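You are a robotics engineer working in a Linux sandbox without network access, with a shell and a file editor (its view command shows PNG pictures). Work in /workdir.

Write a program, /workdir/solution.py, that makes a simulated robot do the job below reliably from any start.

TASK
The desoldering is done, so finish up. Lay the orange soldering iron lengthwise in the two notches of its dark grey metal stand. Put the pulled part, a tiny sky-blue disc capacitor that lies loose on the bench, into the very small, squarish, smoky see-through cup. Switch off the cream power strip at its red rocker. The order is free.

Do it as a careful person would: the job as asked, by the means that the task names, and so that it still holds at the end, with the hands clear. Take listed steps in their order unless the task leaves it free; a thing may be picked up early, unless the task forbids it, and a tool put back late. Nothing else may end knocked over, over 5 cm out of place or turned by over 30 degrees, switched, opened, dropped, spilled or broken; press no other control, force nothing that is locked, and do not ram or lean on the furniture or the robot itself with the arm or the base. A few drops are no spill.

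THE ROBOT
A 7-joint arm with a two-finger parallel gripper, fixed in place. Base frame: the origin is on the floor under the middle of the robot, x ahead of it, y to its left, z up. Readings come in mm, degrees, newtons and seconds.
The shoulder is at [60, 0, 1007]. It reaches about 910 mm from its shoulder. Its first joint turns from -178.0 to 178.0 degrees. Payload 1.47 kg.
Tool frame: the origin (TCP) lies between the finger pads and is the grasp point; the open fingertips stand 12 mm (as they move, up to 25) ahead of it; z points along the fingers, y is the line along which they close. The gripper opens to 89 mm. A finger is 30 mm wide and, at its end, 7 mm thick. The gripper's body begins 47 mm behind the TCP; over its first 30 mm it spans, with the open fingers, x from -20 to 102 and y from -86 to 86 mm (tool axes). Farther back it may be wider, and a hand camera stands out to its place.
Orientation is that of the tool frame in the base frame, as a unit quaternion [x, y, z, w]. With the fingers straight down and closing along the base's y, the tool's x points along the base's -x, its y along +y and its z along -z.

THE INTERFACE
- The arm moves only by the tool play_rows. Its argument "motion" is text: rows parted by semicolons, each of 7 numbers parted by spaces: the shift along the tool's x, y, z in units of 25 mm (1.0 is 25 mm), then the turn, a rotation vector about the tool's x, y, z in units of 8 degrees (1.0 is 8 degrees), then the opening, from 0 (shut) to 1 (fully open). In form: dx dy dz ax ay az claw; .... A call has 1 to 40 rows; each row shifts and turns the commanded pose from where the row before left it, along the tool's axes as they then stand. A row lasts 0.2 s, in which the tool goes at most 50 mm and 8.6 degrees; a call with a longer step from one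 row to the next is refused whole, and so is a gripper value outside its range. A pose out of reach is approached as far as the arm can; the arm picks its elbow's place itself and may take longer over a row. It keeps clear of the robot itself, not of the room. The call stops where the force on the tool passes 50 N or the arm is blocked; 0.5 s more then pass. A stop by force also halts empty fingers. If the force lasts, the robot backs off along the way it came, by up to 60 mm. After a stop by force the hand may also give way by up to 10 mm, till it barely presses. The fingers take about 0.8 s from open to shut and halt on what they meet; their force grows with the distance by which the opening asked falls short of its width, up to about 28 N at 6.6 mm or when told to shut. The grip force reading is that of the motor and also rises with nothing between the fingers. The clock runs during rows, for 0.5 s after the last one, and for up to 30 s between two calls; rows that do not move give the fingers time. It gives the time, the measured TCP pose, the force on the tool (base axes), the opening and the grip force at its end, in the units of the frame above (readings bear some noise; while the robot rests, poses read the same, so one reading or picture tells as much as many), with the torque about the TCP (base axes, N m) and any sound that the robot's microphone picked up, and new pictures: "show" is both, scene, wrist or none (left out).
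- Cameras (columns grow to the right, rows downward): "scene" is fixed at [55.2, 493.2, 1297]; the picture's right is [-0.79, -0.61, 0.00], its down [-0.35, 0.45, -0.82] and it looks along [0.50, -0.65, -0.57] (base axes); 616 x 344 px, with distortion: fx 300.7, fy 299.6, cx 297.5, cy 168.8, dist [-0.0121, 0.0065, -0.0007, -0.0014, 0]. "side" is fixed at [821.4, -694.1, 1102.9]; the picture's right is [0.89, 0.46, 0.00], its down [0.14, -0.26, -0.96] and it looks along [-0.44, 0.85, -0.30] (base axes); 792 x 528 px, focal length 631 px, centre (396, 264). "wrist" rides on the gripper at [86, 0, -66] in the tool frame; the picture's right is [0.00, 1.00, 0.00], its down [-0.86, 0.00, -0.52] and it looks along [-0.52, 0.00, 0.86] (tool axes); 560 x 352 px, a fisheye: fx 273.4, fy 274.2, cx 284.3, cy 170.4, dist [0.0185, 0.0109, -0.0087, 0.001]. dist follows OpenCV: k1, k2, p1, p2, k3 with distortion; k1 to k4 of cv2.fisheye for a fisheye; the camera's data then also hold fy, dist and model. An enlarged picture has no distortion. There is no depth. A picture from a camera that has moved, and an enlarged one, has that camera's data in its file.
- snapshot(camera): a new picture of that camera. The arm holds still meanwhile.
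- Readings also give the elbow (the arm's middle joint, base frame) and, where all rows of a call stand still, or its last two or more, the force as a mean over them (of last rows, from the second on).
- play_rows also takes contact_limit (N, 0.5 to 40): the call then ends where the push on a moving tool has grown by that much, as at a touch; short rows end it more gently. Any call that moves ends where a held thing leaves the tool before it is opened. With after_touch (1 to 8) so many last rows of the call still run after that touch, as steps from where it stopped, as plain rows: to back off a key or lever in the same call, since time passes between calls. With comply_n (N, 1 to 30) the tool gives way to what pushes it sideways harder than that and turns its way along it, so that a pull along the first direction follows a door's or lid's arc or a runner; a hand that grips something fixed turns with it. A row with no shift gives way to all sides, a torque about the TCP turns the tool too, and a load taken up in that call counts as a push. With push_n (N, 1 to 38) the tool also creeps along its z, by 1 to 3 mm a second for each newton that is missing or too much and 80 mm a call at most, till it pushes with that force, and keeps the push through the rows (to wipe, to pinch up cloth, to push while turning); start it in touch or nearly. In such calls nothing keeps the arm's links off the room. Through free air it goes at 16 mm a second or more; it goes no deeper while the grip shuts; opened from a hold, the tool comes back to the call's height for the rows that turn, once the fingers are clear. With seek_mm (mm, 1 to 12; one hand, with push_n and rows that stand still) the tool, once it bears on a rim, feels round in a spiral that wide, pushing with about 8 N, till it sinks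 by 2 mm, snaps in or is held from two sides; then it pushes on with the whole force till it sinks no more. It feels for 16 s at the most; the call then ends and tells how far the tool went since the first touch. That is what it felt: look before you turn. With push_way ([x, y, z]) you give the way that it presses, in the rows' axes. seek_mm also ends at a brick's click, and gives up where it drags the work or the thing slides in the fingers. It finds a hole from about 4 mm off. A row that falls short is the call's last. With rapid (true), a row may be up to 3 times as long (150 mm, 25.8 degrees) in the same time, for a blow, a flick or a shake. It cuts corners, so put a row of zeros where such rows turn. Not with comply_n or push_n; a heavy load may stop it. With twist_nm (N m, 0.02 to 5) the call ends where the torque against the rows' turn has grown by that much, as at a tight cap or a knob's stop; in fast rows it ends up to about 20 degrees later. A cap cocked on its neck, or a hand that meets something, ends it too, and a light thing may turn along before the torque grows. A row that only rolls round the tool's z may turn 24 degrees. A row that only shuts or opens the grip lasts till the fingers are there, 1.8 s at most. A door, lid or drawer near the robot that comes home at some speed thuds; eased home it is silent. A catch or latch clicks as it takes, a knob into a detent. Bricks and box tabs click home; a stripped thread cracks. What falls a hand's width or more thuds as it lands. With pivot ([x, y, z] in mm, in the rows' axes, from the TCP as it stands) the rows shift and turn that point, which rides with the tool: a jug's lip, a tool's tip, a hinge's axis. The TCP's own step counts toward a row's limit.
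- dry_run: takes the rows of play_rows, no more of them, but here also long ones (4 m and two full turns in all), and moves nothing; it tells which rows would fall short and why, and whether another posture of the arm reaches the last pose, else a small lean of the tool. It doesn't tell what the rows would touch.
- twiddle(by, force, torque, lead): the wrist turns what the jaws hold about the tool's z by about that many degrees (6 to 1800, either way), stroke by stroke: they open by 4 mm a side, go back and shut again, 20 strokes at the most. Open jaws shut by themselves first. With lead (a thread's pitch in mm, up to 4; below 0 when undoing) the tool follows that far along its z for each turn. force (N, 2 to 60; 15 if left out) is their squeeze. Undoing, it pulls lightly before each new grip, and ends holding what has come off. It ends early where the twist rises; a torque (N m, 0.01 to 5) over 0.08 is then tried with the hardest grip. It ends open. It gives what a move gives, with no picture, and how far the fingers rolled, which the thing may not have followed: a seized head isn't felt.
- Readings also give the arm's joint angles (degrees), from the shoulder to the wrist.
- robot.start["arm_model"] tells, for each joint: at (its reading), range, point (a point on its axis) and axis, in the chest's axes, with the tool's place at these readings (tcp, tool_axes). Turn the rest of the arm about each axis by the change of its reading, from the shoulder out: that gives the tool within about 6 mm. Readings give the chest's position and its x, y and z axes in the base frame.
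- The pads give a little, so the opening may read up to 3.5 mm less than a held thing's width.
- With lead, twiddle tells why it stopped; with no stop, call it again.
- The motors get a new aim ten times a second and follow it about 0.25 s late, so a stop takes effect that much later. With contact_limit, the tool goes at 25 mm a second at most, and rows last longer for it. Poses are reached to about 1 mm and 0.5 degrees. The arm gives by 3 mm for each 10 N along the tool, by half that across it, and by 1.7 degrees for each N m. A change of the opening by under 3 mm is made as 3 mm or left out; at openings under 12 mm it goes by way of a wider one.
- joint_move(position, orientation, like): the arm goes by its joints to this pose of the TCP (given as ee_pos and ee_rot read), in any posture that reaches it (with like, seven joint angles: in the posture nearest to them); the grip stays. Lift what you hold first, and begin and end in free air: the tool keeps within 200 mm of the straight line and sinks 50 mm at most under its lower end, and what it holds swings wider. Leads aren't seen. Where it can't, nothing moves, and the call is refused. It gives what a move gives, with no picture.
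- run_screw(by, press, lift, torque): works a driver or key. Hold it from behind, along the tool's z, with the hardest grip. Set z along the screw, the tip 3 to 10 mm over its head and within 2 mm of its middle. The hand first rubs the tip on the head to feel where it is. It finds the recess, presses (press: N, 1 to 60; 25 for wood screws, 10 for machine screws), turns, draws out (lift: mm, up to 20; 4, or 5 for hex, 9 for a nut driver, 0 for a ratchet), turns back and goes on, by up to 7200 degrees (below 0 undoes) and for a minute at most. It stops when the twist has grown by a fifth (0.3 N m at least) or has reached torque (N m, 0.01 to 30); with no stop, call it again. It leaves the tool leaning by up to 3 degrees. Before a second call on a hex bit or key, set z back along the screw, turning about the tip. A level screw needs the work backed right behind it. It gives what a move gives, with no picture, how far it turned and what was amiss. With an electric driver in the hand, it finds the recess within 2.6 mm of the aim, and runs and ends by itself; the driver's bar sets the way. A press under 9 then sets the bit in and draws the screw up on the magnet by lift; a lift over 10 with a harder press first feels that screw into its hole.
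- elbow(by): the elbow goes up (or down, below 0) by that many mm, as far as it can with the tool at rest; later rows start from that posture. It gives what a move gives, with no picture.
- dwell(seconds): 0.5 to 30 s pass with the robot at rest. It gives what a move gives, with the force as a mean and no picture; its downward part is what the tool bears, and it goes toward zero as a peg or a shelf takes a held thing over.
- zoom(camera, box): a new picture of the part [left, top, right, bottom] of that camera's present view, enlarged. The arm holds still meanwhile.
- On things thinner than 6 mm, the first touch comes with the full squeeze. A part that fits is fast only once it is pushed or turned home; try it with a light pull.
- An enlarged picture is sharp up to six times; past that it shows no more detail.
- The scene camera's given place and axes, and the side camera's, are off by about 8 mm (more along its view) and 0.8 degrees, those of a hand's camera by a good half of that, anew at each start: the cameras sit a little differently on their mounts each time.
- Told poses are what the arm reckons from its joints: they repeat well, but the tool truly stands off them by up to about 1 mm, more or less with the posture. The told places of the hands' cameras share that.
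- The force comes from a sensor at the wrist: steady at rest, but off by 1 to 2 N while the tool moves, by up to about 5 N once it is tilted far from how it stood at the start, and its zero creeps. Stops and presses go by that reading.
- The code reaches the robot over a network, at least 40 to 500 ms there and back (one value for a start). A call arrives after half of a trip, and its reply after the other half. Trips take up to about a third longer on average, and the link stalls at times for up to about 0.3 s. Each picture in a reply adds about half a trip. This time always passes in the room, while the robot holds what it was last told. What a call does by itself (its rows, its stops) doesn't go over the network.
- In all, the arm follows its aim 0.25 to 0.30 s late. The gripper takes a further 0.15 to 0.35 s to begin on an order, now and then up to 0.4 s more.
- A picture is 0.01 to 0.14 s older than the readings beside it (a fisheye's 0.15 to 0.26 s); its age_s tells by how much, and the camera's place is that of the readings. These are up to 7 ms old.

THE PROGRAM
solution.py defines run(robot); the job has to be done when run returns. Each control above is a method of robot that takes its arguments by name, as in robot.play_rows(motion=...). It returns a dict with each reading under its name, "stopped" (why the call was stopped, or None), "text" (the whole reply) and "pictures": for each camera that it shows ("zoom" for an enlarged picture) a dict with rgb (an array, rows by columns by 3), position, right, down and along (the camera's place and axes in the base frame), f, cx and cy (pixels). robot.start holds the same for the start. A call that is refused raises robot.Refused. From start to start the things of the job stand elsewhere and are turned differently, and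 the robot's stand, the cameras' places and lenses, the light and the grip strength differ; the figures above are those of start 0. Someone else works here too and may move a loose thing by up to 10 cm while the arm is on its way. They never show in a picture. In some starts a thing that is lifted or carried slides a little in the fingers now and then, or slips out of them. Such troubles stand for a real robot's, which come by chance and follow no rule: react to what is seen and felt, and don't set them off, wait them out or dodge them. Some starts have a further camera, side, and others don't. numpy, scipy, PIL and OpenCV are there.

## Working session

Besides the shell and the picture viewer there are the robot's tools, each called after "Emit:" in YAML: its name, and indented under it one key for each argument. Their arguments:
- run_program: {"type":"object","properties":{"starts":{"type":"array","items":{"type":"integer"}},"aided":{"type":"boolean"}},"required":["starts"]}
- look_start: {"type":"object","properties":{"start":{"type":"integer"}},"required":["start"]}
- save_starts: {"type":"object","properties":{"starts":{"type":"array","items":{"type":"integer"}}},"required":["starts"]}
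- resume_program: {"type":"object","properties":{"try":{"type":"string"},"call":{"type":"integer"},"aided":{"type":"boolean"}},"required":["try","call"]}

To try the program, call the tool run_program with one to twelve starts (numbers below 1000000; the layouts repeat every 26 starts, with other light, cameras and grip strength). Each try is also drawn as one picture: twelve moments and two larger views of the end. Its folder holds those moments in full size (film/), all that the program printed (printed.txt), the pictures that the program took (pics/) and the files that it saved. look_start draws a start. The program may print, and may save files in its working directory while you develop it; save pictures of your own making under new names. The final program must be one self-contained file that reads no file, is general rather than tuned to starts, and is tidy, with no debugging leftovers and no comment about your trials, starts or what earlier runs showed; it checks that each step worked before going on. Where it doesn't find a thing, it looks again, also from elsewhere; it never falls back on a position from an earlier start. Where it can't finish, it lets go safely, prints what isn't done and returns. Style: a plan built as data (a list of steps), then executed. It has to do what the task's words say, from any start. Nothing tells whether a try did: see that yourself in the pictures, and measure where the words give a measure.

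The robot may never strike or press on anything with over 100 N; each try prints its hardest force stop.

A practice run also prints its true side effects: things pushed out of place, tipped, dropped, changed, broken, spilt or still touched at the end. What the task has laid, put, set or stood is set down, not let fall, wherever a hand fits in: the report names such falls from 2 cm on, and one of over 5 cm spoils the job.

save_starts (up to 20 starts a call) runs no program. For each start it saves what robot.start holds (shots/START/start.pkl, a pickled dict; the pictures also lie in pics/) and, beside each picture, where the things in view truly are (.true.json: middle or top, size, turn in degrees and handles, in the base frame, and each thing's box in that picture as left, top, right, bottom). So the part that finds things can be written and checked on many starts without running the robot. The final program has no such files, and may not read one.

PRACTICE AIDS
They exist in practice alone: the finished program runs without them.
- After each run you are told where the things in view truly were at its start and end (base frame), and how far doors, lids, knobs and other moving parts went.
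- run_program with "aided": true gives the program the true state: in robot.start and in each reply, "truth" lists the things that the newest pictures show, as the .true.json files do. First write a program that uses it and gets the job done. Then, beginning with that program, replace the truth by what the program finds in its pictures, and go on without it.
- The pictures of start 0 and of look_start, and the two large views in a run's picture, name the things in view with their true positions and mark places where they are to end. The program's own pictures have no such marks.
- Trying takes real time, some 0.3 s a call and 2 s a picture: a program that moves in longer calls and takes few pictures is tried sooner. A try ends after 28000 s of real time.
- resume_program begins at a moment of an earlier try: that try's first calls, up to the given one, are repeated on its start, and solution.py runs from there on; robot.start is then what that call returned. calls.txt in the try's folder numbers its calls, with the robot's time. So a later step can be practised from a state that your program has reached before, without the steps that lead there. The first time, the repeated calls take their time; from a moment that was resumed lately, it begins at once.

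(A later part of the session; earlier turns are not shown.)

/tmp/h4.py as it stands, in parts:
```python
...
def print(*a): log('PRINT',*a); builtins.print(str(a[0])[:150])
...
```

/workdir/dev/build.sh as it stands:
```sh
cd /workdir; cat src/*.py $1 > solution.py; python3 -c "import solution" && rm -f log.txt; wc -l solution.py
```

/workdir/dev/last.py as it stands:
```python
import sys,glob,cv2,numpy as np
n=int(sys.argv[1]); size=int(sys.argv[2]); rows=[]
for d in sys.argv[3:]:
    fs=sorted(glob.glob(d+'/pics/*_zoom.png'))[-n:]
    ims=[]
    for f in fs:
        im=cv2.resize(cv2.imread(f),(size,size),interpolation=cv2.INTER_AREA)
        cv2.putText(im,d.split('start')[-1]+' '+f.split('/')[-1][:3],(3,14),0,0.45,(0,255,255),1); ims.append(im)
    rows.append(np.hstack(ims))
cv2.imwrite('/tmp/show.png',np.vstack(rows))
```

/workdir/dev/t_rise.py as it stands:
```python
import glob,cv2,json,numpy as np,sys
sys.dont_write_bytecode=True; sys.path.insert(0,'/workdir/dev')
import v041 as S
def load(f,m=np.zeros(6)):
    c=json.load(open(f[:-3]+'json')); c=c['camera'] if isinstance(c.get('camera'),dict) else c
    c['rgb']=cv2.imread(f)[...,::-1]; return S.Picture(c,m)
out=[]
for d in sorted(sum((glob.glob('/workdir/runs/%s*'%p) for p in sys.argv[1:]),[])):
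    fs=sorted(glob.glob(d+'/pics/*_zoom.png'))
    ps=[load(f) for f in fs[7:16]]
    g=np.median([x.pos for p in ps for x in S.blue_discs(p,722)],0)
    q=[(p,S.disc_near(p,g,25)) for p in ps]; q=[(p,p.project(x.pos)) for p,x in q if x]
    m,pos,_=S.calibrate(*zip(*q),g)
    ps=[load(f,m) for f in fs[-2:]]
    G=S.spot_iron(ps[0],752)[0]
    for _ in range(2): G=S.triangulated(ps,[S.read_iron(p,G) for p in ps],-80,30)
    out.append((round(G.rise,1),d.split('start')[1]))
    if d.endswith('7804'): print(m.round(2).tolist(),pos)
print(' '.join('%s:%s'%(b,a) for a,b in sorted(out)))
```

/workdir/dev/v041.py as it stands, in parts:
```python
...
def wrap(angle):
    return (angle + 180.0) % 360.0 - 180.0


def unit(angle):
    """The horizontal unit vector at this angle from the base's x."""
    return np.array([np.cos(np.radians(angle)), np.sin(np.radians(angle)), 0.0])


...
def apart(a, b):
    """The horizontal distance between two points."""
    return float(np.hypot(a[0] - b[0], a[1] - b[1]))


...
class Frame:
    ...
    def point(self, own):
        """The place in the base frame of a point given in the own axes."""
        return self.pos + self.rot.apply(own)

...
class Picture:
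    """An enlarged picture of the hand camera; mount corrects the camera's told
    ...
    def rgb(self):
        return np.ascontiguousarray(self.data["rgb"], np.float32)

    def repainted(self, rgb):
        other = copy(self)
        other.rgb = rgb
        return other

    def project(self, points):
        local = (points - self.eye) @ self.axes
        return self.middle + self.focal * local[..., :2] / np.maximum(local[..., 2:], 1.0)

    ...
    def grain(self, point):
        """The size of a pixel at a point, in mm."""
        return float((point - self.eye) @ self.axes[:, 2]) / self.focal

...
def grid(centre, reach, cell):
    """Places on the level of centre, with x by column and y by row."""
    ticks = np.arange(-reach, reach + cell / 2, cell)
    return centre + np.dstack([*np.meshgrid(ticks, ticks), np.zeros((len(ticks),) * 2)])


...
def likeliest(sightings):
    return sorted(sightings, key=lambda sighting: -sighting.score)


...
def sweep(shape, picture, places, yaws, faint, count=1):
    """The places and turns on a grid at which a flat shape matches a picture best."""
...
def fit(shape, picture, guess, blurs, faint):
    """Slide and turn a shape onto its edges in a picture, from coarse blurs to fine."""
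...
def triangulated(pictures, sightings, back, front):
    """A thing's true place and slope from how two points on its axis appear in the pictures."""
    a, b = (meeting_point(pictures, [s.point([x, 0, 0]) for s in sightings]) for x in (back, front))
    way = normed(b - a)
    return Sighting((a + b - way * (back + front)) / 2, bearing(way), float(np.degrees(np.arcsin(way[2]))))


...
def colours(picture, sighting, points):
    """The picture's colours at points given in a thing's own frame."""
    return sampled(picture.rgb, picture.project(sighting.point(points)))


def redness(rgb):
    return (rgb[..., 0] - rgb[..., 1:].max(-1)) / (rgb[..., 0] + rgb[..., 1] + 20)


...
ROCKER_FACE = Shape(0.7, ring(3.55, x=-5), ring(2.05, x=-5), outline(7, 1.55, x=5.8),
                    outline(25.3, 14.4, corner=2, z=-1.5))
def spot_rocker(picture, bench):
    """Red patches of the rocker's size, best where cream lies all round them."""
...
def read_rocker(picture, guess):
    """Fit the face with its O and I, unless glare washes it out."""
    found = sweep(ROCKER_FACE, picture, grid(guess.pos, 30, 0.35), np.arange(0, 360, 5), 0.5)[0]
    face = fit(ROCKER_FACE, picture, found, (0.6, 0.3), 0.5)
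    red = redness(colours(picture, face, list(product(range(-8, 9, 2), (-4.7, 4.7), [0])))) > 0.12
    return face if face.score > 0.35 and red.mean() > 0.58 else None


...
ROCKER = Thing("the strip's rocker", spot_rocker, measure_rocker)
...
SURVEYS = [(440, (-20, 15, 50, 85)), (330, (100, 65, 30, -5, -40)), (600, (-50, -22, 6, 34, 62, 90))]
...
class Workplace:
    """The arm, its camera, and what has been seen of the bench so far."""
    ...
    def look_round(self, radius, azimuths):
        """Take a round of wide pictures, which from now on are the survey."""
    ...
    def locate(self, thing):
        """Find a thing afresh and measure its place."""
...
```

View /workdir/runs/048_start449758/film.png

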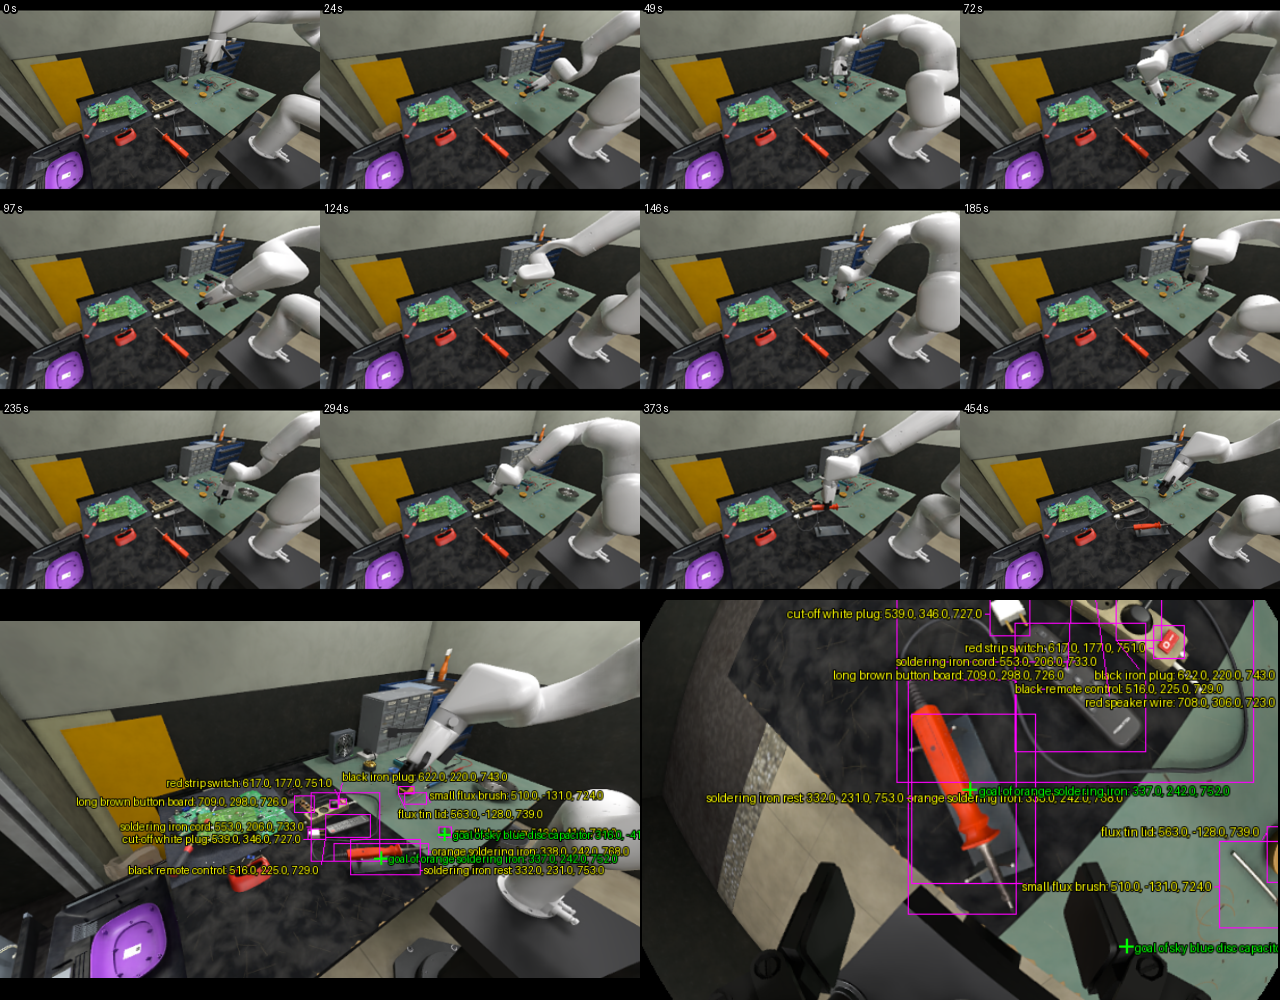

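```bash
cd /workdir && grep -n -i -E "stop|click|50" runs/049_start405363/calls.txt | cut -c1-60 | head -5; cut -c1-220 runs/049_start405363/calls.txt | sed -n 112,160p
```

```text
50:50 62.3 s play_rows
150:150 200.1 s play_rows
182:182 250.9 s play_rows
112 154.0 s joint_move
113 154.8 s play_rows
114 156.0 s dwell
115 156.0 s zoom
116 157.0 s play_rows
117 158.1 s dwell
118 158.2 s zoom
119 159.3 s play_rows
120 162.4 s joint_move
121 163.6 s dwell
122 163.7 s zoom
123 165.9 s play_rows
124 167.1 s dwell
125 167.1 s zoom
126 169.0 s play_rows
127 171.6 s joint_move
128 172.5 s play_rows
129 173.7 s dwell
130 173.8 s zoom
131 175.1 s play_rows
132 178.4 s joint_move
133 179.2 s play_rows
134 180.3 s dwell
135 180.4 s zoom
136 182.5 s play_rows
137 183.6 s dwell
138 183.7 s zoom
139 185.5 s play_rows
140 186.7 s play_rows
141 187.5 s play_rows
142 188.4 s play_rows
143 190.0 s play_rows
144 193.7 s play_rows
145 194.7 s play_rows
146 195.7 s play_rows
147 196.6 s play_rows
148 197.9 s play_rows
149 199.1 s play_rows
150 200.1 s play_rows
151 202.1 s play_rows
152 203.1 s play_rows
153 205.7 s joint_move
154 206.6 s play_rows
155 207.7 s dwell
156 207.8 s zoom
157 209.1 s play_rows
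158 211.8 s joint_move
159 213.4 s play_rows
160 214.6 s dwell
```

```bash
cd /workdir && python3 - <<'E'
import cv2,numpy as np,glob,json
d='runs/048_start449758/pics/'
ns=[90,93,100,106,109,116,137,142,148,153,156,159,164,170,175,182,193,195]
ims=[]
for n in ns:
    im=cv2.imread(d+'%03d_zoom.png'%n); j=json.load(open(d+'%03d_zoom.json'%n))
    A=np.array([j['right'],j['down'],j['along']]);e=np.array(j['position'])
    for p,c in (([353,-100,730],(0,0,255)),([316,-41,730],(0,255,0))):
        l=A@(np.array(p)-e)
        if l[2]>1:
            u=(int(j['cx']+j['f']*l[0]/l[2]),int(j['cy']+j['f']*l[1]/l[2])); cv2.circle(im,u,int(j['f']*28/l[2]),c,2)
    im=cv2.resize(im,(270,270),interpolation=cv2.INTER_AREA); cv2.putText(im,str(n),(3,14),0,0.5,(0,255,255),1); ims.append(im)
cv2.imwrite('/tmp/show.png',np.vstack([np.hstack(ims[i:i+6]) for i in range(0,18,6)]))
print(sorted(glob.glob('runs/048_start449758/film/*')))
print(j)
E
```

```text
['runs/048_start449758/film/00_0s.png', 'runs/048_start449758/film/01_24s.png', 'runs/048_start449758/film/02_49s.png', 'runs/048_start449758/film/03_72s.png', 'runs/048_start449758/film/04_97s.png', 'runs/048_start449758/film/05_124s.png', 'runs/048_start449758/film/06_146s.png', 'runs/048_start449758/film/07_185s.png', 'runs/048_start449758/film/08_235s.png', 'runs/048_start449758/film/09_294s.png', 'runs/048_start449758/film/10_373s.png', 'runs/048_start449758/film/11_454s.png']
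{'position': [251.2, -52.6, 851.5], 'right': [-0.1766, 0.9843, -0.001], 'down': [0.8392, 0.1511, 0.5223], 'along': [0.5142, 0.0914, -0.8527], 'f': 1302.9, 'cx': 284.1, 'cy': -36.0, 'age_s': 0.224}
```

View /tmp/show.png

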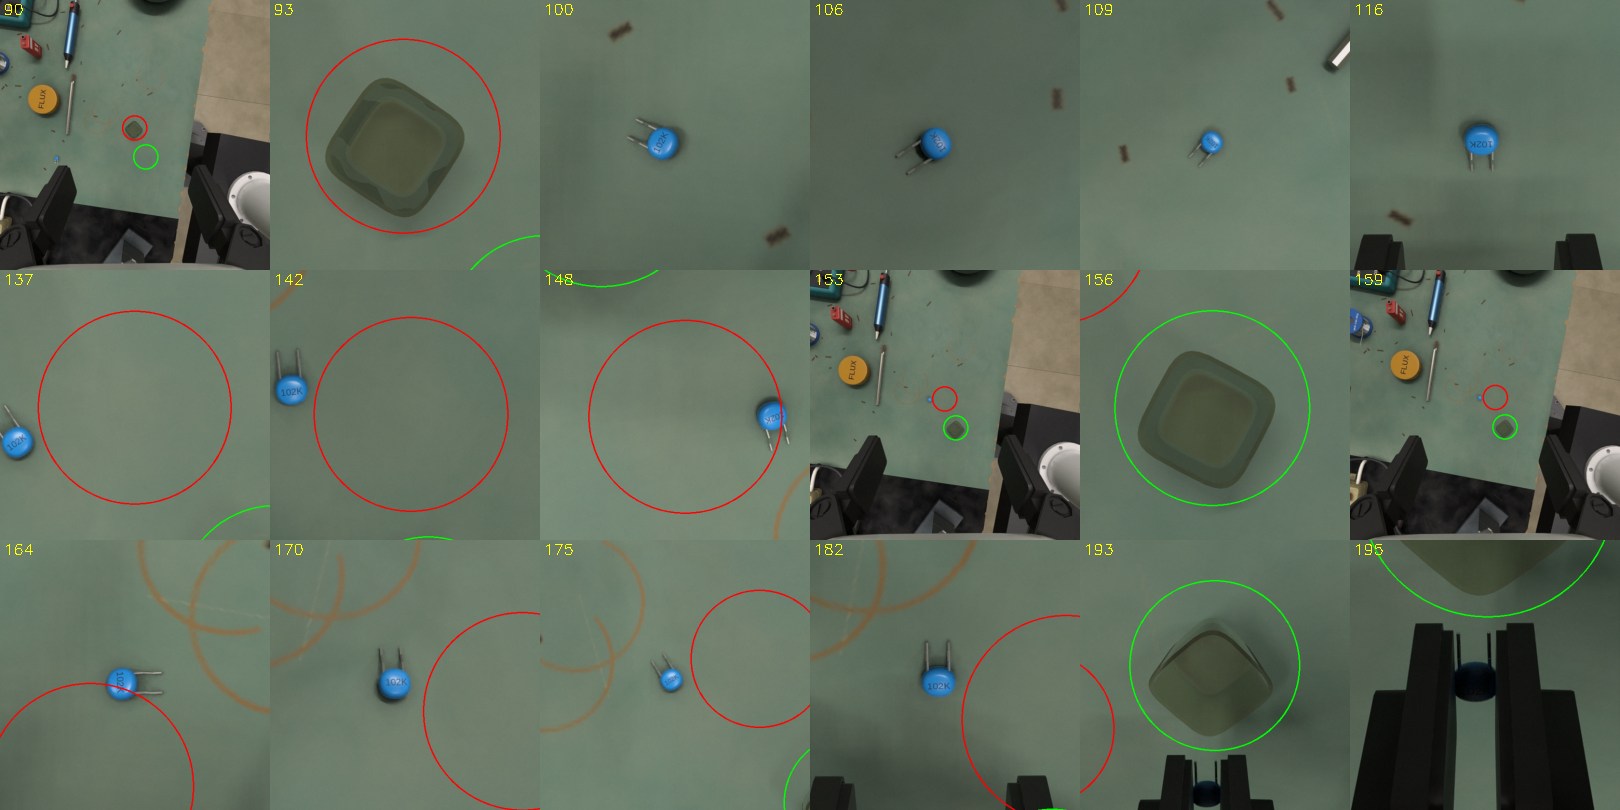

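```bash
cd /workdir && cp solution.py dev/v047.py && cat > solution.py <<'E'
def run(robot):
    print(robot.start["stopped"]); print(robot.start["text"][:900])
E
```

```text
(no output)
```

Emit:
resume_program:
  try: "049_start405363"
  call: 150

```text
start 405363: the program ran to its end; ended at 200 s after 0 calls; force stops 1, the hardest at 50 N; side effects: none; picture: runs/050_start405363/film.png
truly, at the start (base frame, mm): orange soldering iron middle [623.0, 289.0, 736.0], turned -96.0 degrees; iron rest top [469.0, 249.0, 752.0], turned 45.0 degrees; sky blue disc capacitor middle [647.0, -82.0, 722.0], turned -96.0 degrees; small clear cup middle [403.0, -49.0, 730.0], turned -159.0 degrees; red strip switch middle [771.0, 75.0, 751.0], turned to 12.0 degrees (shut -12.0, open 12.0); steel parts dish middle [434.0, -517.0, 741.0], turned -96.0 degrees; blackened glass fuse middle [443.0, -528.0, 737.0], turned -66.0 degrees
truly, at the end (base frame, mm): orange soldering iron middle [623.0, 289.0, 736.0], turned -96.0 degrees; iron rest top [469.0, 249.0, 752.0], turned 45.0 degrees; sky blue disc capacitor middle [405.0, -49.0, 726.0], turned -119.0 degrees; small clear cup middle [403.0, -49.0, 730.0], turned -159.0 degrees; red strip switch middle [770.0, 75.0, 751.0], turned to -12.0 degrees (shut -12.0, open 12.0); black iron plug middle [781.0, 116.0, 743.0], turned -96.0 degrees; soldering iron cord middle [838.0, 83.0, 735.0]; black remote control middle [676.0, 137.0, 729.0], turned -14.0 degrees; long brown button board middle [878.0, 182.0, 726.0], turned -93.0 degrees; red speaker wire middle [879.0, 190.0, 723.0]; cut-off white plug middle [716.0, 254.0, 727.0], turned -124.0 degrees; bent shield plate middle [916.0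, 208.0, 731.0], turned -95.0 degrees; black cable offcut middle [907.0, 225.0, 728.0]; smoked display window middle [981.0, 172.0, 724.0], turned -92.0 degrees; purple wire offcut middle [976.0, 188.0, 723.0]; red wire offcut middle [997.0, 171.0, 723.0]
truly, parts that move: red strip switch turns from -12 (shut) to 12 (open) degrees: 12 at the start, -12 to 12 on the way, -12 at the end; multimeter dial turns from 0 (shut) to 180 (open) degrees: 0 at the start, 0 to 0 on the way, 0 at the end; solder sucker plunger slides from 0 (shut) to 36 (open) mm: -0 at the start, -0 to -0 on the way, -0 at the end
None
time_s: 200.1
ee_pos: [763.9, 74.6, 854.9]
ee_rot: [0.983, -0.049, 0.175, 0.007]
force: [-0.2, -0.5, 0.1]
torque: [0.07, -0.01, 0.04]
grip_width: 0.0
grasp_force: 18.4
joint angles: [-3.1, 41.0, 12.8, 84.8, -20.3, 36.4, 25.3]
elbow: [291.0, -0.9, 1195.1]
joints allow a turn about the tool's z of: [190.0, -220.0]
chest position: [-0.1, -0.1, 1007.1]
chest axes: [[1.0, 0.0, 0.0], [0.0, 1.0, 0.0], [0.0, 0.0, 1.0]]
stops so far: 1, the hardest at 50 N
```

```bash
cd /workdir && cp dev/v047.py solution.py && md5sum solution.py runs/049_start405363/solution.py; python3 dev/t_rise.py 048; python3 dev/t_rise.py 049; python3 dev/last.py 7 210 runs/048_start713389 runs/048_start40562 runs/048_start174831 runs/048_start1334 runs/048_start449758 runs/048_start820805 runs/048_start931775 && cp /tmp/show.png /tmp/showA.png; python3 dev/last.py 7 210 runs/048_start15823 runs/048_start537982 runs/048_start967374 runs/048_start729033 runs/048_start392258 runs/049_start405363 runs/049_start891877 && cp /tmp/show.png /tmp/showB.png
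```

```text
3e262d3740f39cec8ae73fedc7ba5508  solution.py
3e262d3740f39cec8ae73fedc7ba5508  runs/049_start405363/solution.py
449758:0.1 967374:0.1 729033:0.2 1334:0.3 174831:0.3 392258:0.4 931775:0.4 537982:0.5 15823:0.6 40562:0.8 713389:1.0 820805:1.5
405363:0.6 891877:0.7
```

View /tmp/showA.png

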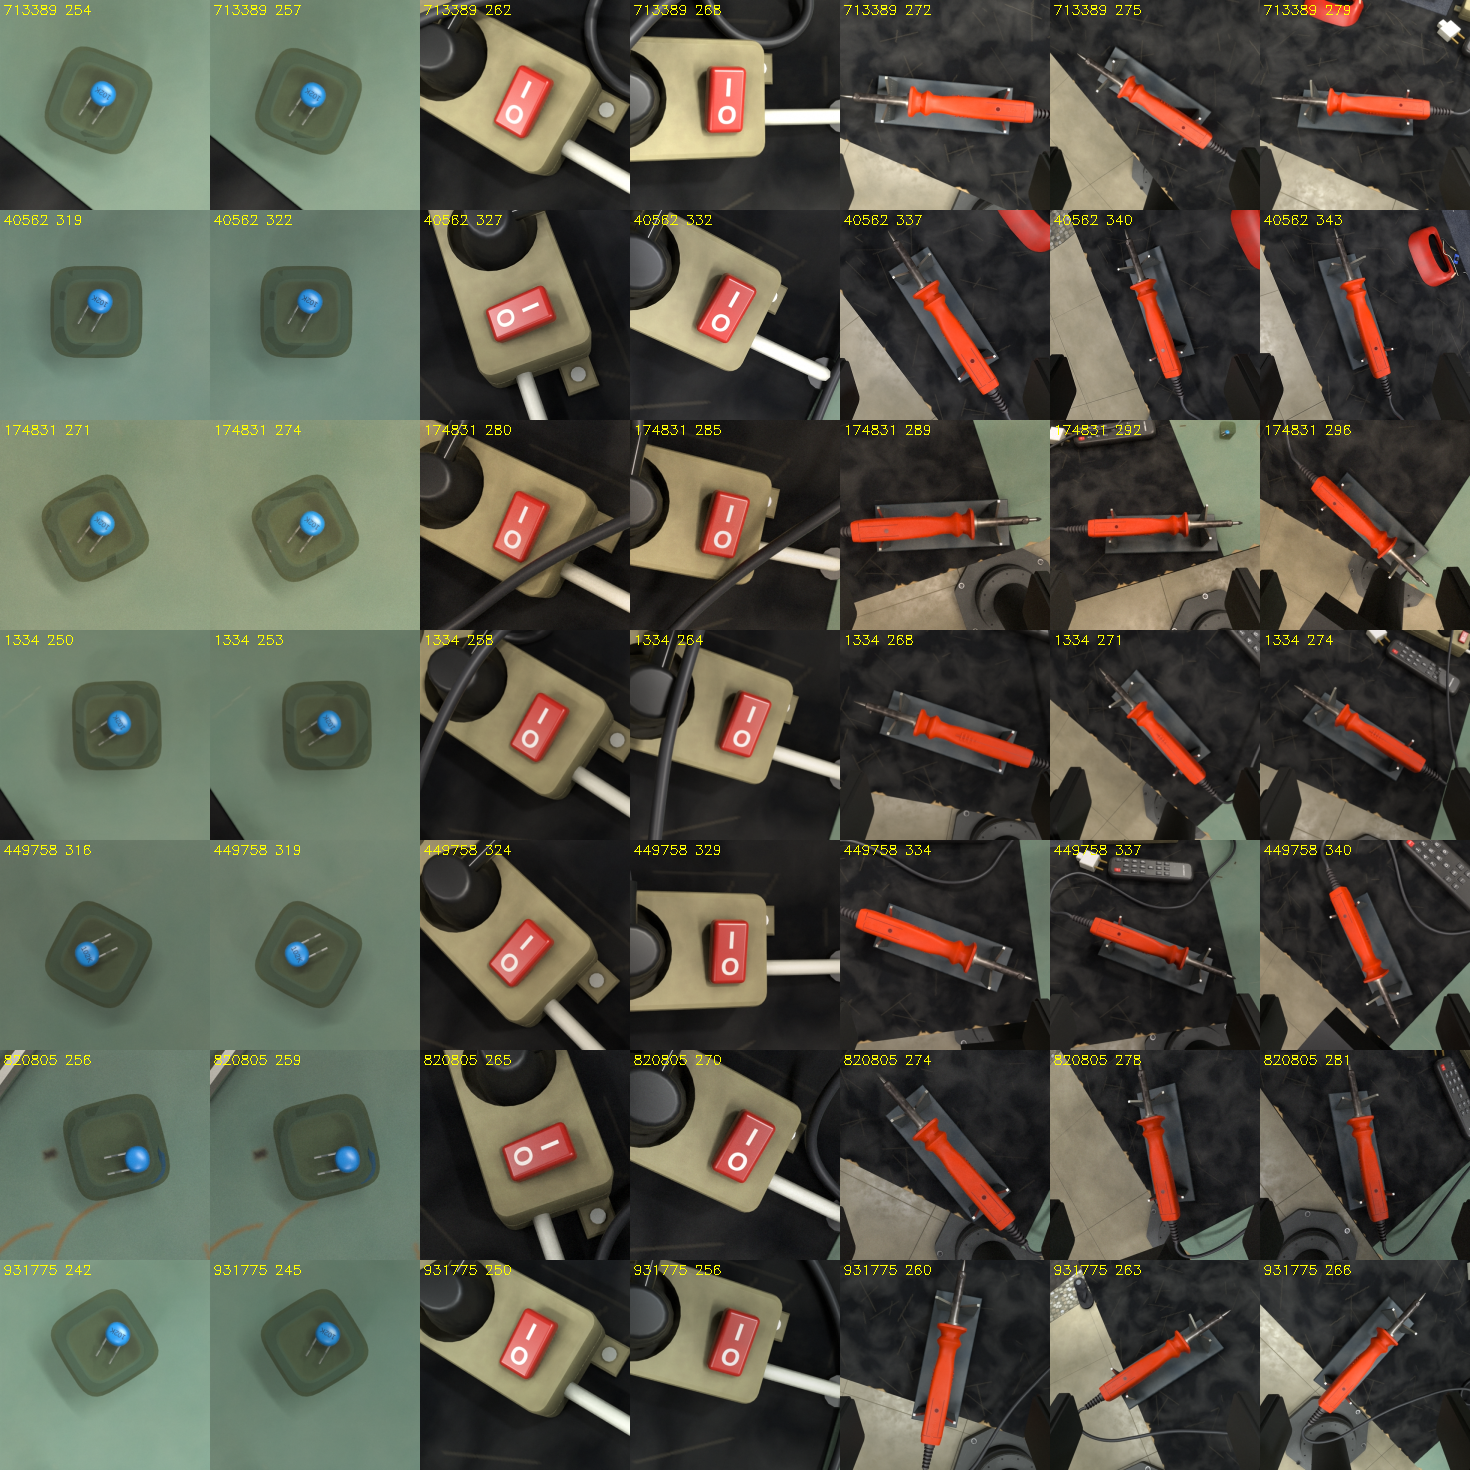

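View /tmp/showB.png

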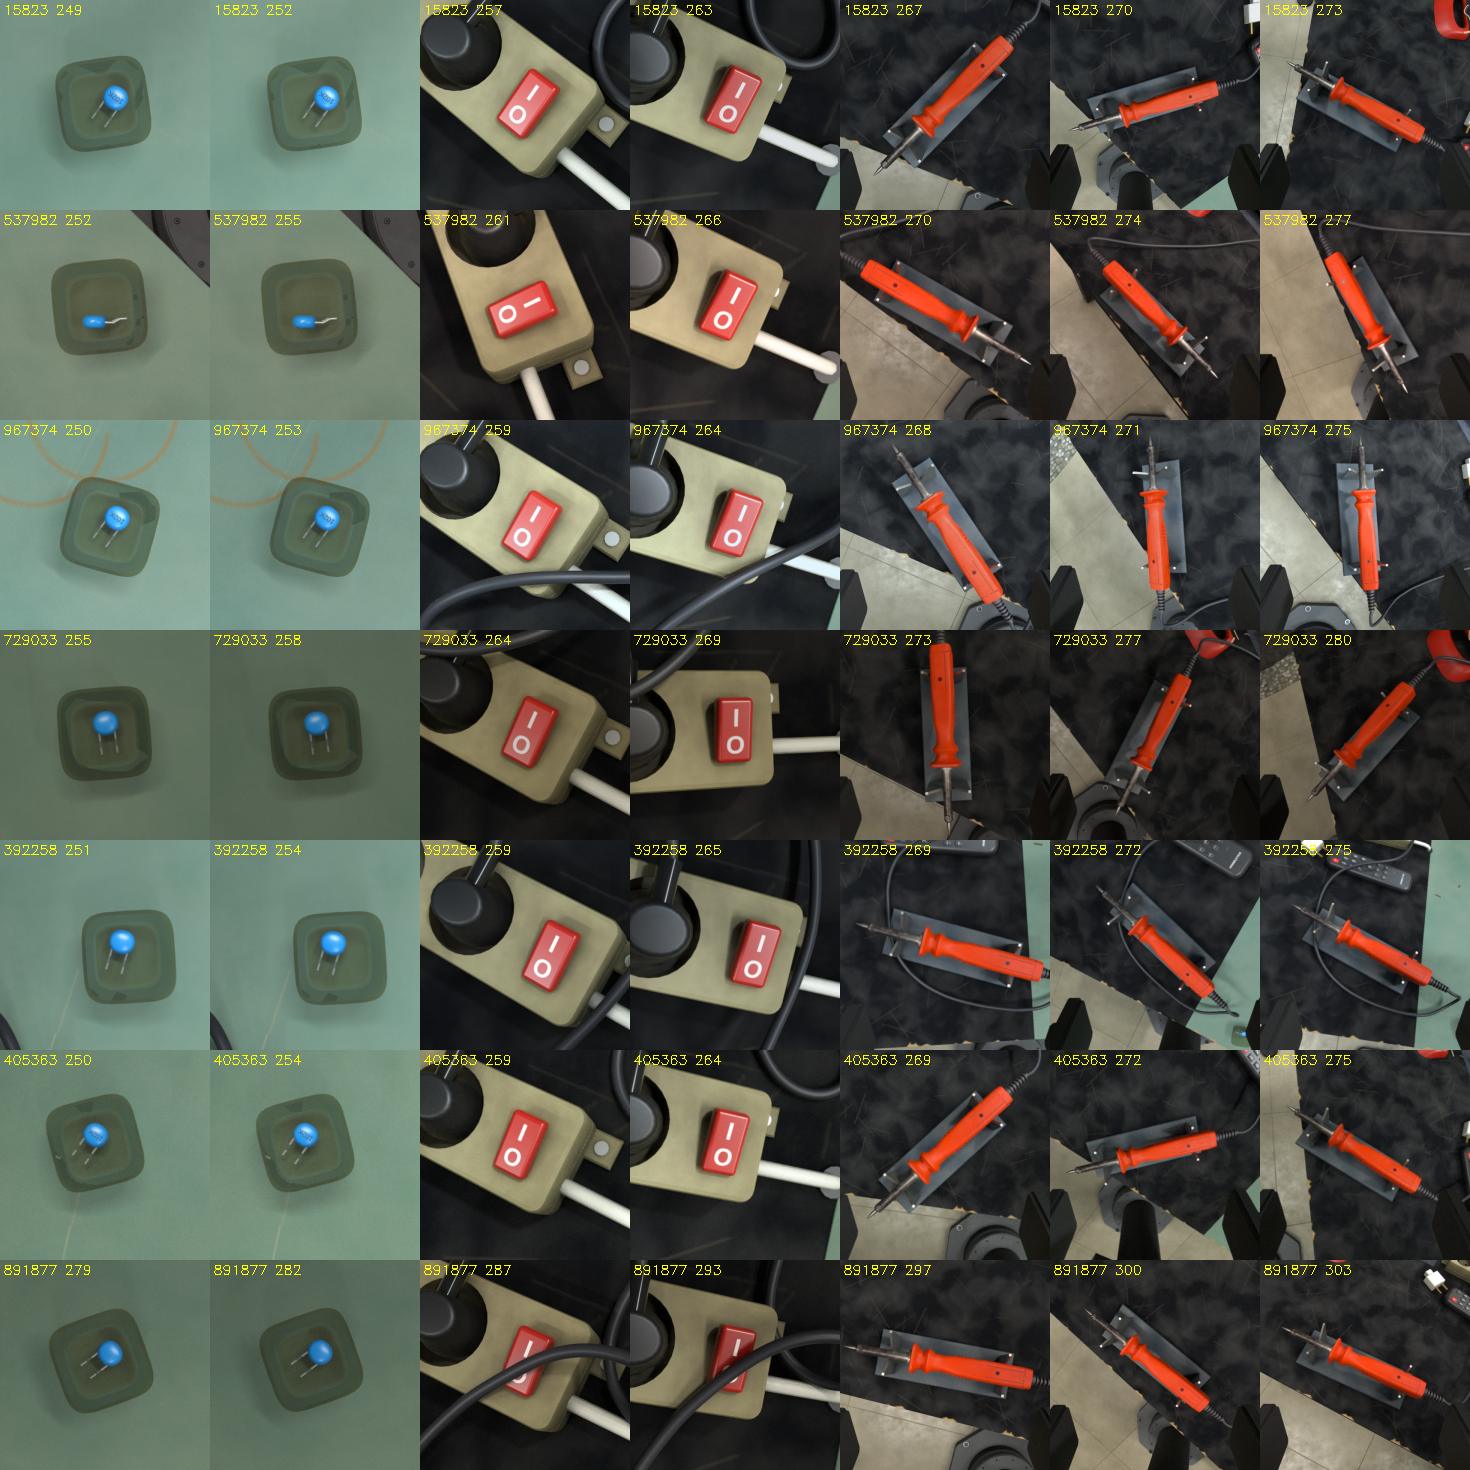

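```bash
cd /workdir && cat > dev/t_occl.py <<'E'
import sys,glob,json,cv2,numpy as np,importlib.util
from multiprocessing import Pool
spec=importlib.util.spec_from_file_location('S',sys.argv[1]); S=importlib.util.module_from_spec(spec); sys.modules['S']=S; spec.loader.exec_module(S)
cv2.setNumThreads(1)
def load(f):
    j=json.load(open(f[:-4]+'.json')); j['rgb']=cv2.imread(f)[...,::-1].copy(); return S.Picture(j)
def both(p,g,true_yaw):
    out=[]
    for t in (0,180):
        f=S.sweep(S.ROCKER_FACE,p,S.grid(g.pos,30,0.35),true_yaw+t+np.arange(-20,21,5),0.5)[0]
        out.append((round(f.score,2),round(S.fit(S.ROCKER_FACE,p,f,(0.6,0.3),0.5).score,2)))
    return out
def one(d):
    rng=np.random.default_rng(int(d.split('start')[-1]))
    fs=sorted(glob.glob(d+'/pics/*_zoom.png'))[-5:-3]
    ps=[load(f) for f in fs]
    g=S.likeliest(S.spot_rocker(ps[0],720))[0]
    ref=[S.read_rocker(p,g) for p in ps]
    g=S.replace(ref[0],sure=True)
    res=[d.split('start')[-1],[both(p,g,g.yaw) for p in ps],round(S.triangulated(ps,ref,-6,6).rise,1)]
    c=dict(ok=0,none=0,flip=0,sign=0)
    for k in range(10):
        at=g.point([rng.uniform(-8,0),rng.uniform(-2,2),4]); way=S.unit(rng.uniform(0,180)); qs=[]
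        for p in ps:
            im=p.rgb.copy(); a,b=p.project(np.array([at-40*way,at+40*way])).astype(int)
            w=6/p.grain(at)
            for ww,col in ((1,18),(0.7,32),(0.35,55)): cv2.line(im,tuple(map(int,a)),tuple(map(int,b)),(col,col,col),int(w*ww))
            qs.append(p.repainted(cv2.GaussianBlur(im,(0,0),0.8)))
        r=[S.read_rocker(q,g) for q in qs]
        if not all(r) or abs(S.wrap(r[0].yaw-r[1].yaw))>20: c['none']+=1; continue
        t=S.triangulated(qs,r,-6,6)
        c['none' if abs(t.rise)<=4 else 'flip' if abs(S.wrap(t.yaw-g.yaw))>45 else 'sign' if t.rise<0 else 'ok']+=1
    return res+[c]
if __name__=='__main__':
    ds=sorted(glob.glob('runs/04[89]_start*'))
    with Pool(6) as P:
        for r in P.map(one,ds): print(*r)
E
time python3 dev/t_occl.py dev/v047.py; cat > solution.py <<'E'
def run(robot):
    print(robot.start["stopped"]); print(robot.start["text"][:900])
E
```

```text
1334 [[(0.64, 0.68), (0.38, 0.37)], [(0.6, 0.65), (0.35, 0.33)]] 11.6 {'ok': 4, 'none': 6, 'flip': 0, 'sign': 0}
15823 [[(0.64, 0.67), (0.4, 0.4)], [(0.62, 0.67), (0.37, 0.36)]] 12.5 {'ok': 3, 'none': 7, 'flip': 0, 'sign': 0}
174831 [[(0.66, 0.68), (0.4, 0.36)], [(0.61, 0.67), (0.37, 0.36)]] 12.8 {'ok': 3, 'none': 7, 'flip': 0, 'sign': 0}
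392258 [[(0.65, 0.67), (0.4, 0.4)], [(0.67, 0.7), (0.38, 0.4)]] 12.4 {'ok': 6, 'none': 4, 'flip': 0, 'sign': 0}
40562 [[(0.64, 0.68), (0.41, 0.4)], [(0.65, 0.7), (0.38, 0.38)]] 12.9 {'ok': 1, 'none': 9, 'flip': 0, 'sign': 0}
449758 [[(0.65, 0.69), (0.4, 0.4)], [(0.63, 0.68), (0.36, 0.35)]] 12.1 {'ok': 6, 'none': 4, 'flip': 0, 'sign': 0}
537982 [[(0.66, 0.68), (0.4, 0.39)], [(0.66, 0.71), (0.37, 0.39)]] 11.8 {'ok': 7, 'none': 3, 'flip': 0, 'sign': 0}
713389 [[(0.65, 0.66), (0.4, 0.39)], [(0.69, 0.72), (0.39, 0.41)]] 12.8 {'ok': 6, 'none': 4, 'flip': 0, 'sign': 0}
729033 [[(0.64, 0.66), (0.4, 0.39)], [(0.65, 0.69), (0.36, 0.37)]] 12.5 {'ok': 4, 'none': 6, 'flip': 0, 'sign': 0}
820805 [[(0.67, 0.65), (0.39, 0.39)], [(0.71, 0.72), (0.39, 0.41)]] 13.6 {'ok': 5, 'none': 5, 'flip': 0, 'sign': 0}
931775 [[(0.65, 0.67), (0.41, 0.4)], [(0.62, 0.67), (0.36, 0.35)]] 12.8 {'ok': 1, 'none': 9, 'flip': 0, 'sign': 0}
967374 [[(0.65, 0.68), (0.42, 0.39)], [(0.62, 0.68), (0.37, 0.39)]] 11.7 {'ok': 4, 'none': 6, 'flip': 0, 'sign': 0}
405363 [[(0.66, 0.69), (0.4, 0.36)], [(0.63, 0.67), (0.36, 0.35)]] 12.2 {'ok': 4, 'none': 6, 'flip': 0, 'sign': 0}
891877 [[(0.38, 0.38), (0.31, 0.31)], [(0.33, 0.39), (0.27, 0.29)]] 12.9 {'ok': 0, 'none': 10, 'flip': 0, 'sign': 0}
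real	0m55.552s
user	1m43.547s
sys	0m4.155s
```

Emit:
resume_program:
  try: "049_start405363"
  call: 148

```text
start 405363: the program ran to its end; ended at 198 s after 0 calls; force stops 1, the hardest at 50 N; side effects: none; picture: runs/051_start405363/film.png
truly, at the start (base frame, mm): orange soldering iron middle [623.0, 289.0, 736.0], turned -96.0 degrees; iron rest top [469.0, 249.0, 752.0], turned 45.0 degrees; sky blue disc capacitor middle [647.0, -82.0, 722.0], turned -96.0 degrees; small clear cup middle [403.0, -49.0, 730.0], turned -159.0 degrees; red strip switch middle [771.0, 75.0, 751.0], turned to 12.0 degrees (shut -12.0, open 12.0); steel parts dish middle [434.0, -517.0, 741.0], turned -96.0 degrees; blackened glass fuse middle [443.0, -528.0, 737.0], turned -66.0 degrees
truly, at the end (base frame, mm): orange soldering iron middle [623.0, 289.0, 736.0], turned -96.0 degrees; iron rest top [469.0, 249.0, 752.0], turned 45.0 degrees; sky blue disc capacitor middle [405.0, -49.0, 726.0], turned -119.0 degrees; small clear cup middle [403.0, -49.0, 730.0], turned -159.0 degrees; red strip switch middle [770.0, 75.0, 751.0], turned to -12.0 degrees (shut -12.0, open 12.0); black iron plug middle [781.0, 116.0, 743.0], turned -96.0 degrees; soldering iron cord middle [838.0, 83.0, 735.0]; black remote control middle [676.0, 137.0, 729.0], turned -14.0 degrees; long brown button board middle [878.0, 182.0, 726.0], turned -93.0 degrees; red speaker wire middle [879.0, 190.0, 723.0]; cut-off white plug middle [716.0, 254.0, 727.0], turned -124.0 degrees; black cable offcut middle [907.0, 225.0, 728.0]; bent shield plate middle [916.0, 208.0, 731.0], turned -95.0 degrees; smoked display window middle [981.0, 172.0, 724.0], turned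 -92.0 degrees; purple wire offcut middle [976.0, 188.0, 723.0]; red wire offcut middle [997.0, 171.0, 723.0]
truly, parts that move: red strip switch turns from -12 (shut) to 12 (open) degrees: 12 at the start, -12 to 12 on the way, -12 at the end; multimeter dial turns from 0 (shut) to 180 (open) degrees: 0 at the start, 0 to 0 on the way, 0 at the end; solder sucker plunger slides from 0 (shut) to 36 (open) mm: -0 at the start, -0 to -0 on the way, -0 at the end
stopped in row 2: the force on the tool passed its limit at 50 N (the readings are from after the stop); the commanded pose is now the measured one
time_s: 197.9
ee_pos: [764.0, 74.7, 780.0]
ee_rot: [0.983, -0.049, 0.175, 0.007]
force: [-0.1, -0.3, 1.2]
torque: [0.03, 0.0, 0.01]
grip_width: 0.0
grasp_force: 22.2
joint angles: [-1.9, 48.2, 10.5, 85.3, -23.1, 28.7, 28.0]
elbow: [313.0, 1.1, 1164.1]
joints allow a turn about the tool's z of: [190.0, -220.0]
chest position: [-0.1, -0.1, 1007.1]
chest axes: [[1.0, 0.0, 0.0], [0.0, 1.0, 0.0], [0.0, 0.0, 1.0]]
heard: click
stops so far: 1, the hardest at 50 N
stopped in row 2: the force on the tool passed its limit at 50 N (the readings are from after the stop); the commanded pose is now the measured one
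```

```bash
cd /workdir && cp dev/v047.py solution.py && md5sum solution.py
```

```text
3e262d3740f39cec8ae73fedc7ba5508  solution.py
```

```bash
cd /workdir && cat > dev/h_false.py <<'E'

def run(robot):
    global read_rocker
    place = Workplace(robot)
    place.bench = 720.0
    place.look_round(*SURVEYS[0])
    true = place.locate(ROCKER)
    print("true", true.pos.round(), round(true.rise, 1))
    log = {}
    def masked(picture, guess):
        if apart(guess.pos, true.pos) < 45:
            return None
        found = sweep(ROCKER_FACE, picture, grid(guess.pos, 30, 0.35), np.arange(0, 360, 5), 0.5)[0]
        face = fit(ROCKER_FACE, picture, found, (0.6, 0.3), 0.5)
        red = redness(colours(picture, face, list(product(range(-8, 9, 2), (-4.7, 4.7), [0])))) > 0.12
        log.setdefault(tuple(int(v) for v in guess.pos[:2]), []).append((round(face.score, 2), round(float(red.mean()), 2)))
        return face if face.score > 0.35 and red.mean() > 0.58 else None
    read_rocker = masked
    try:
        print("ACCEPTED", place.locate(ROCKER))
    except Setback as s:
        print(s)
    for k, v in log.items():
        print(k, v)
E
sh dev/build.sh dev/h_false.py
```

```text
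1444 solution.py
```

Emit:
resume_program:
  try: "049_start891877"
  call: 265

```text
start 891877: the program crashed; ended at 365 s after 2 calls; force stops 0; side effects: none; picture: runs/052_start891877/film.png
truly, at the start (base frame, mm): orange soldering iron middle [518.0, 398.0, 736.0], turned -89.0 degrees; iron rest top [432.0, 357.0, 752.0], turned 4.0 degrees; sky blue disc capacitor middle [658.0, -31.0, 722.0], turned -89.0 degrees; small clear cup middle [725.0, -35.0, 730.0], turned 152.0 degrees; red strip switch middle [765.0, 139.0, 751.0], turned to 12.0 degrees (shut -12.0, open 12.0); soldering iron rest middle [431.0, 369.0, 753.0], turned 4.0 degrees
truly, at the end (base frame, mm): orange soldering iron middle [432.0, 359.0, 768.0], turned -86.0 degrees; iron rest top [432.0, 357.0, 752.0], turned 4.0 degrees; sky blue disc capacitor middle [726.0, -36.0, 726.0], turned -101.0 degrees; small clear cup middle [725.0, -35.0, 730.0], turned 152.0 degrees; red strip switch middle [764.0, 139.0, 751.0], turned to -12.0 degrees (shut -12.0, open 12.0); small flux brush middle [646.0, -165.0, 724.0], turned -87.0 degrees
truly, parts that move: red strip switch turns from -12 (shut) to 12 (open) degrees: 12 at the start, -12 to 12 on the way, -12 at the end; multimeter dial turns from 0 (shut) to 180 (open) degrees: 0 at the start, 0 to 0 on the way, 0 at the end; solder sucker plunger slides from 0 (shut) to 36 (open) mm: -0 at the start, -0 to -0 on the way, -0 at the end
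Traceback (most recent call last):
  File "solution.py", line 1426, in run
    place.look_round(*SURVEYS[0])
    ~~~~~~~~~~~~~~~~^^^^^^^^^^^^^
  File "solution.py", line 879, in look_round
    self.survey.append(self.zoom(below, 300))
                       ~~~~~~~~~^^^^^^^^^^^^
  File "solution.py", line 844, in zoom
    lens, pose = self.robot.start["pictures"]["wrist"], self.arm.pose
                 ~~~~~~~~~~~~~~~~~~~~~~~~~~~~^^^^^^^^^
KeyError: 'wrist'
```

Emit:
resume_program:
  try: "048_start449758"
  call: 298

```text
start 449758: the program crashed; ended at 457 s after 2 calls; force stops 0; side effects: none; picture: runs/053_start449758/film.png
truly, at the start (base frame, mm): orange soldering iron middle [322.0, 392.0, 738.0], turned -168.0 degrees; iron rest top [337.0, 242.0, 752.0], turned 155.0 degrees; sky blue disc capacitor middle [518.0, 4.0, 722.0], turned -87.0 degrees; small clear cup middle [353.0, -100.0, 730.0], turned -128.0 degrees; red strip switch middle [618.0, 177.0, 751.0], turned to 12.0 degrees (shut -12.0, open 12.0); black remote control middle [516.0, 225.0, 729.0], turned -5.0 degrees; soldering iron rest middle [332.0, 231.0, 753.0], turned 155.0 degrees; soldering iron cord middle [474.0, 258.0, 730.0]; black iron plug middle [622.0, 220.0, 743.0], turned -87.0 degrees; flux tin lid middle [563.0, -128.0, 739.0], turned -87.0 degrees; small flux brush middle [510.0, -131.0, 724.0], turned -85.0 degrees; tin of flux paste middle [563.0, -128.0, 730.0], turned -87.0 degrees; cut-off white plug middle [539.0, 346.0, 727.0], turned -115.0 degrees
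truly, at the end (base frame, mm): orange soldering iron middle [338.0, 242.0, 768.0], turned 65.0 degrees; iron rest top [337.0, 242.0, 752.0], turned 155.0 degrees; sky blue disc capacitor middle [317.0, -43.0, 726.0], turned 17.0 degrees; small clear cup middle [316.0, -41.0, 730.0], turned -128.0 degrees; red strip switch middle [617.0, 177.0, 751.0], turned to -12.0 degrees (shut -12.0, open 12.0); flux tin lid middle [563.0, -128.0, 739.0], turned -87.0 degrees; small flux brush middle [510.0, -131.0, 724.0], turned -85.0 degrees; tin of flux paste middle [563.0, -128.0, 730.0], turned -87.0 degrees; block battery middle [608.0, -236.0, 744.0], turned -77.0 degrees; blue solder sucker middle [535.0, -283.0, 730.0], turned -87.0 degrees
truly, parts that move: red strip switch turns from -12 (shut) to 12 (open) degrees: 12 at the start, -12 to 12 on the way, -12 at the end; solder sucker plunger slides from 0 (shut) to 36 (open) mm: -0 at the start, -0 to -0 on the way, -0 at the end; multimeter dial turns from 0 (shut) to 180 (open) degrees: 0 at the start, 0 to 0 on the way, 0 at the end
Traceback (most recent call last):
  File "solution.py", line 1426, in run
    place.look_round(*SURVEYS[0])
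    ~~~~~~~~~~~~~~~~^^^^^^^^^^^^^
  File "solution.py", line 879, in look_round
    self.survey.append(self.zoom(below, 300))
                       ~~~~~~~~~^^^^^^^^^^^^
  File "solution.py", line 844, in zoom
    lens, pose = self.robot.start["pictures"]["wrist"], self.arm.pose
                 ~~~~~~~~~~~~~~~~~~~~~~~~~~~~^^^^^^^^^
KeyError: 'wrist'
```

```bash
cd /workdir && sh dev/build.sh && rm -rf __pycache__ && md5sum solution.py dev/v047.py
```

```text
1420 solution.py
3e262d3740f39cec8ae73fedc7ba5508  solution.py
3e262d3740f39cec8ae73fedc7ba5508  dev/v047.py
```

```bash
cd /workdir && sed -i 's/^    place = Workplace(robot)$/    robot.start["pictures"]["wrist"] = robot.snapshot(camera="wrist")["pictures"]["wrist"]\n    place = Workplace(robot)/' dev/h_false.py && sh dev/build.sh dev/h_false.py
```

```text
1445 solution.py
```

Emit:
resume_program:
  try: "049_start891877"
  call: 265

```text
start 891877: the program ran to its end; ended at 742 s after 320 calls; force stops 0; side effects: none; picture: runs/054_start891877/film.png
truly, at the start (base frame, mm): orange soldering iron middle [518.0, 398.0, 736.0], turned -89.0 degrees; iron rest top [432.0, 357.0, 752.0], turned 4.0 degrees; sky blue disc capacitor middle [658.0, -31.0, 722.0], turned -89.0 degrees; small clear cup middle [725.0, -35.0, 730.0], turned 152.0 degrees; red strip switch middle [765.0, 139.0, 751.0], turned to 12.0 degrees (shut -12.0, open 12.0); soldering iron rest middle [431.0, 369.0, 753.0], turned 4.0 degrees
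truly, at the end (base frame, mm): orange soldering iron middle [432.0, 359.0, 768.0], turned -86.0 degrees; iron rest top [432.0, 357.0, 752.0], turned 4.0 degrees; sky blue disc capacitor middle [726.0, -36.0, 726.0], turned -101.0 degrees; small clear cup middle [725.0, -35.0, 730.0], turned 152.0 degrees; red strip switch middle [764.0, 139.0, 751.0], turned to -12.0 degrees (shut -12.0, open 12.0); black iron plug middle [770.0, 181.0, 743.0], turned -89.0 degrees; soldering iron cord middle [760.0, 162.0, 740.0]; black remote control middle [664.0, 190.0, 729.0], turned -7.0 degrees; cut-off white plug middle [691.0, 310.0, 727.0], turned -117.0 degrees; long brown button board middle [859.0, 256.0, 726.0], turned -86.0 degrees; red speaker wire middle [860.0, 264.0, 723.0]; black cable offcut middle [884.0, 303.0, 728.0]; bent shield plate middle [894.0, 286.0, 731.0], turned -89.0 degrees; purple wire offcut middle [957.0, 273.0, 723.0]; smoked display window middle [963.0, 258.0, 724.0], turned -85.0 degrees; red wire offcut middle [979.0, 258.0, 723.0]
truly, parts that move: red strip switch turns from -12 (shut) to 12 (open) degrees: 12 at the start, -12 to 12 on the way, -12 at the end; multimeter dial turns from 0 (shut) to 180 (open) degrees: 0 at the start, 0 to 0 on the way, 0 at the end; solder sucker plunger slides from 0 (shut) to 36 (open) mm: -0 at the start, -0 to -0 on the way, -0 at the end; solder sucker release button slides from 0 (shut) to 3 (open) mm: -0 at the start, -0 to -0 on the way, -0 at the end
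true [764. 143. 755.] 10.8
the strip's rocker was not found
(667, 257) [(0.26, 0.0), (0.31, 0.0), (0.27, 0.0), (0.32, 0.0)]
(743, -270) [(0.34, 1.0), (0.32, 1.0), (0.32, 0.89), (0.34, 1.0), (0.35, 1.0), (0.31, 1.0), (0.32, 0.89), (0.35, 1.0)]
(741, -272) [(0.32, 1.0), (0.29, 0.94), (0.31, 0.89), (0.33, 1.0)]
```

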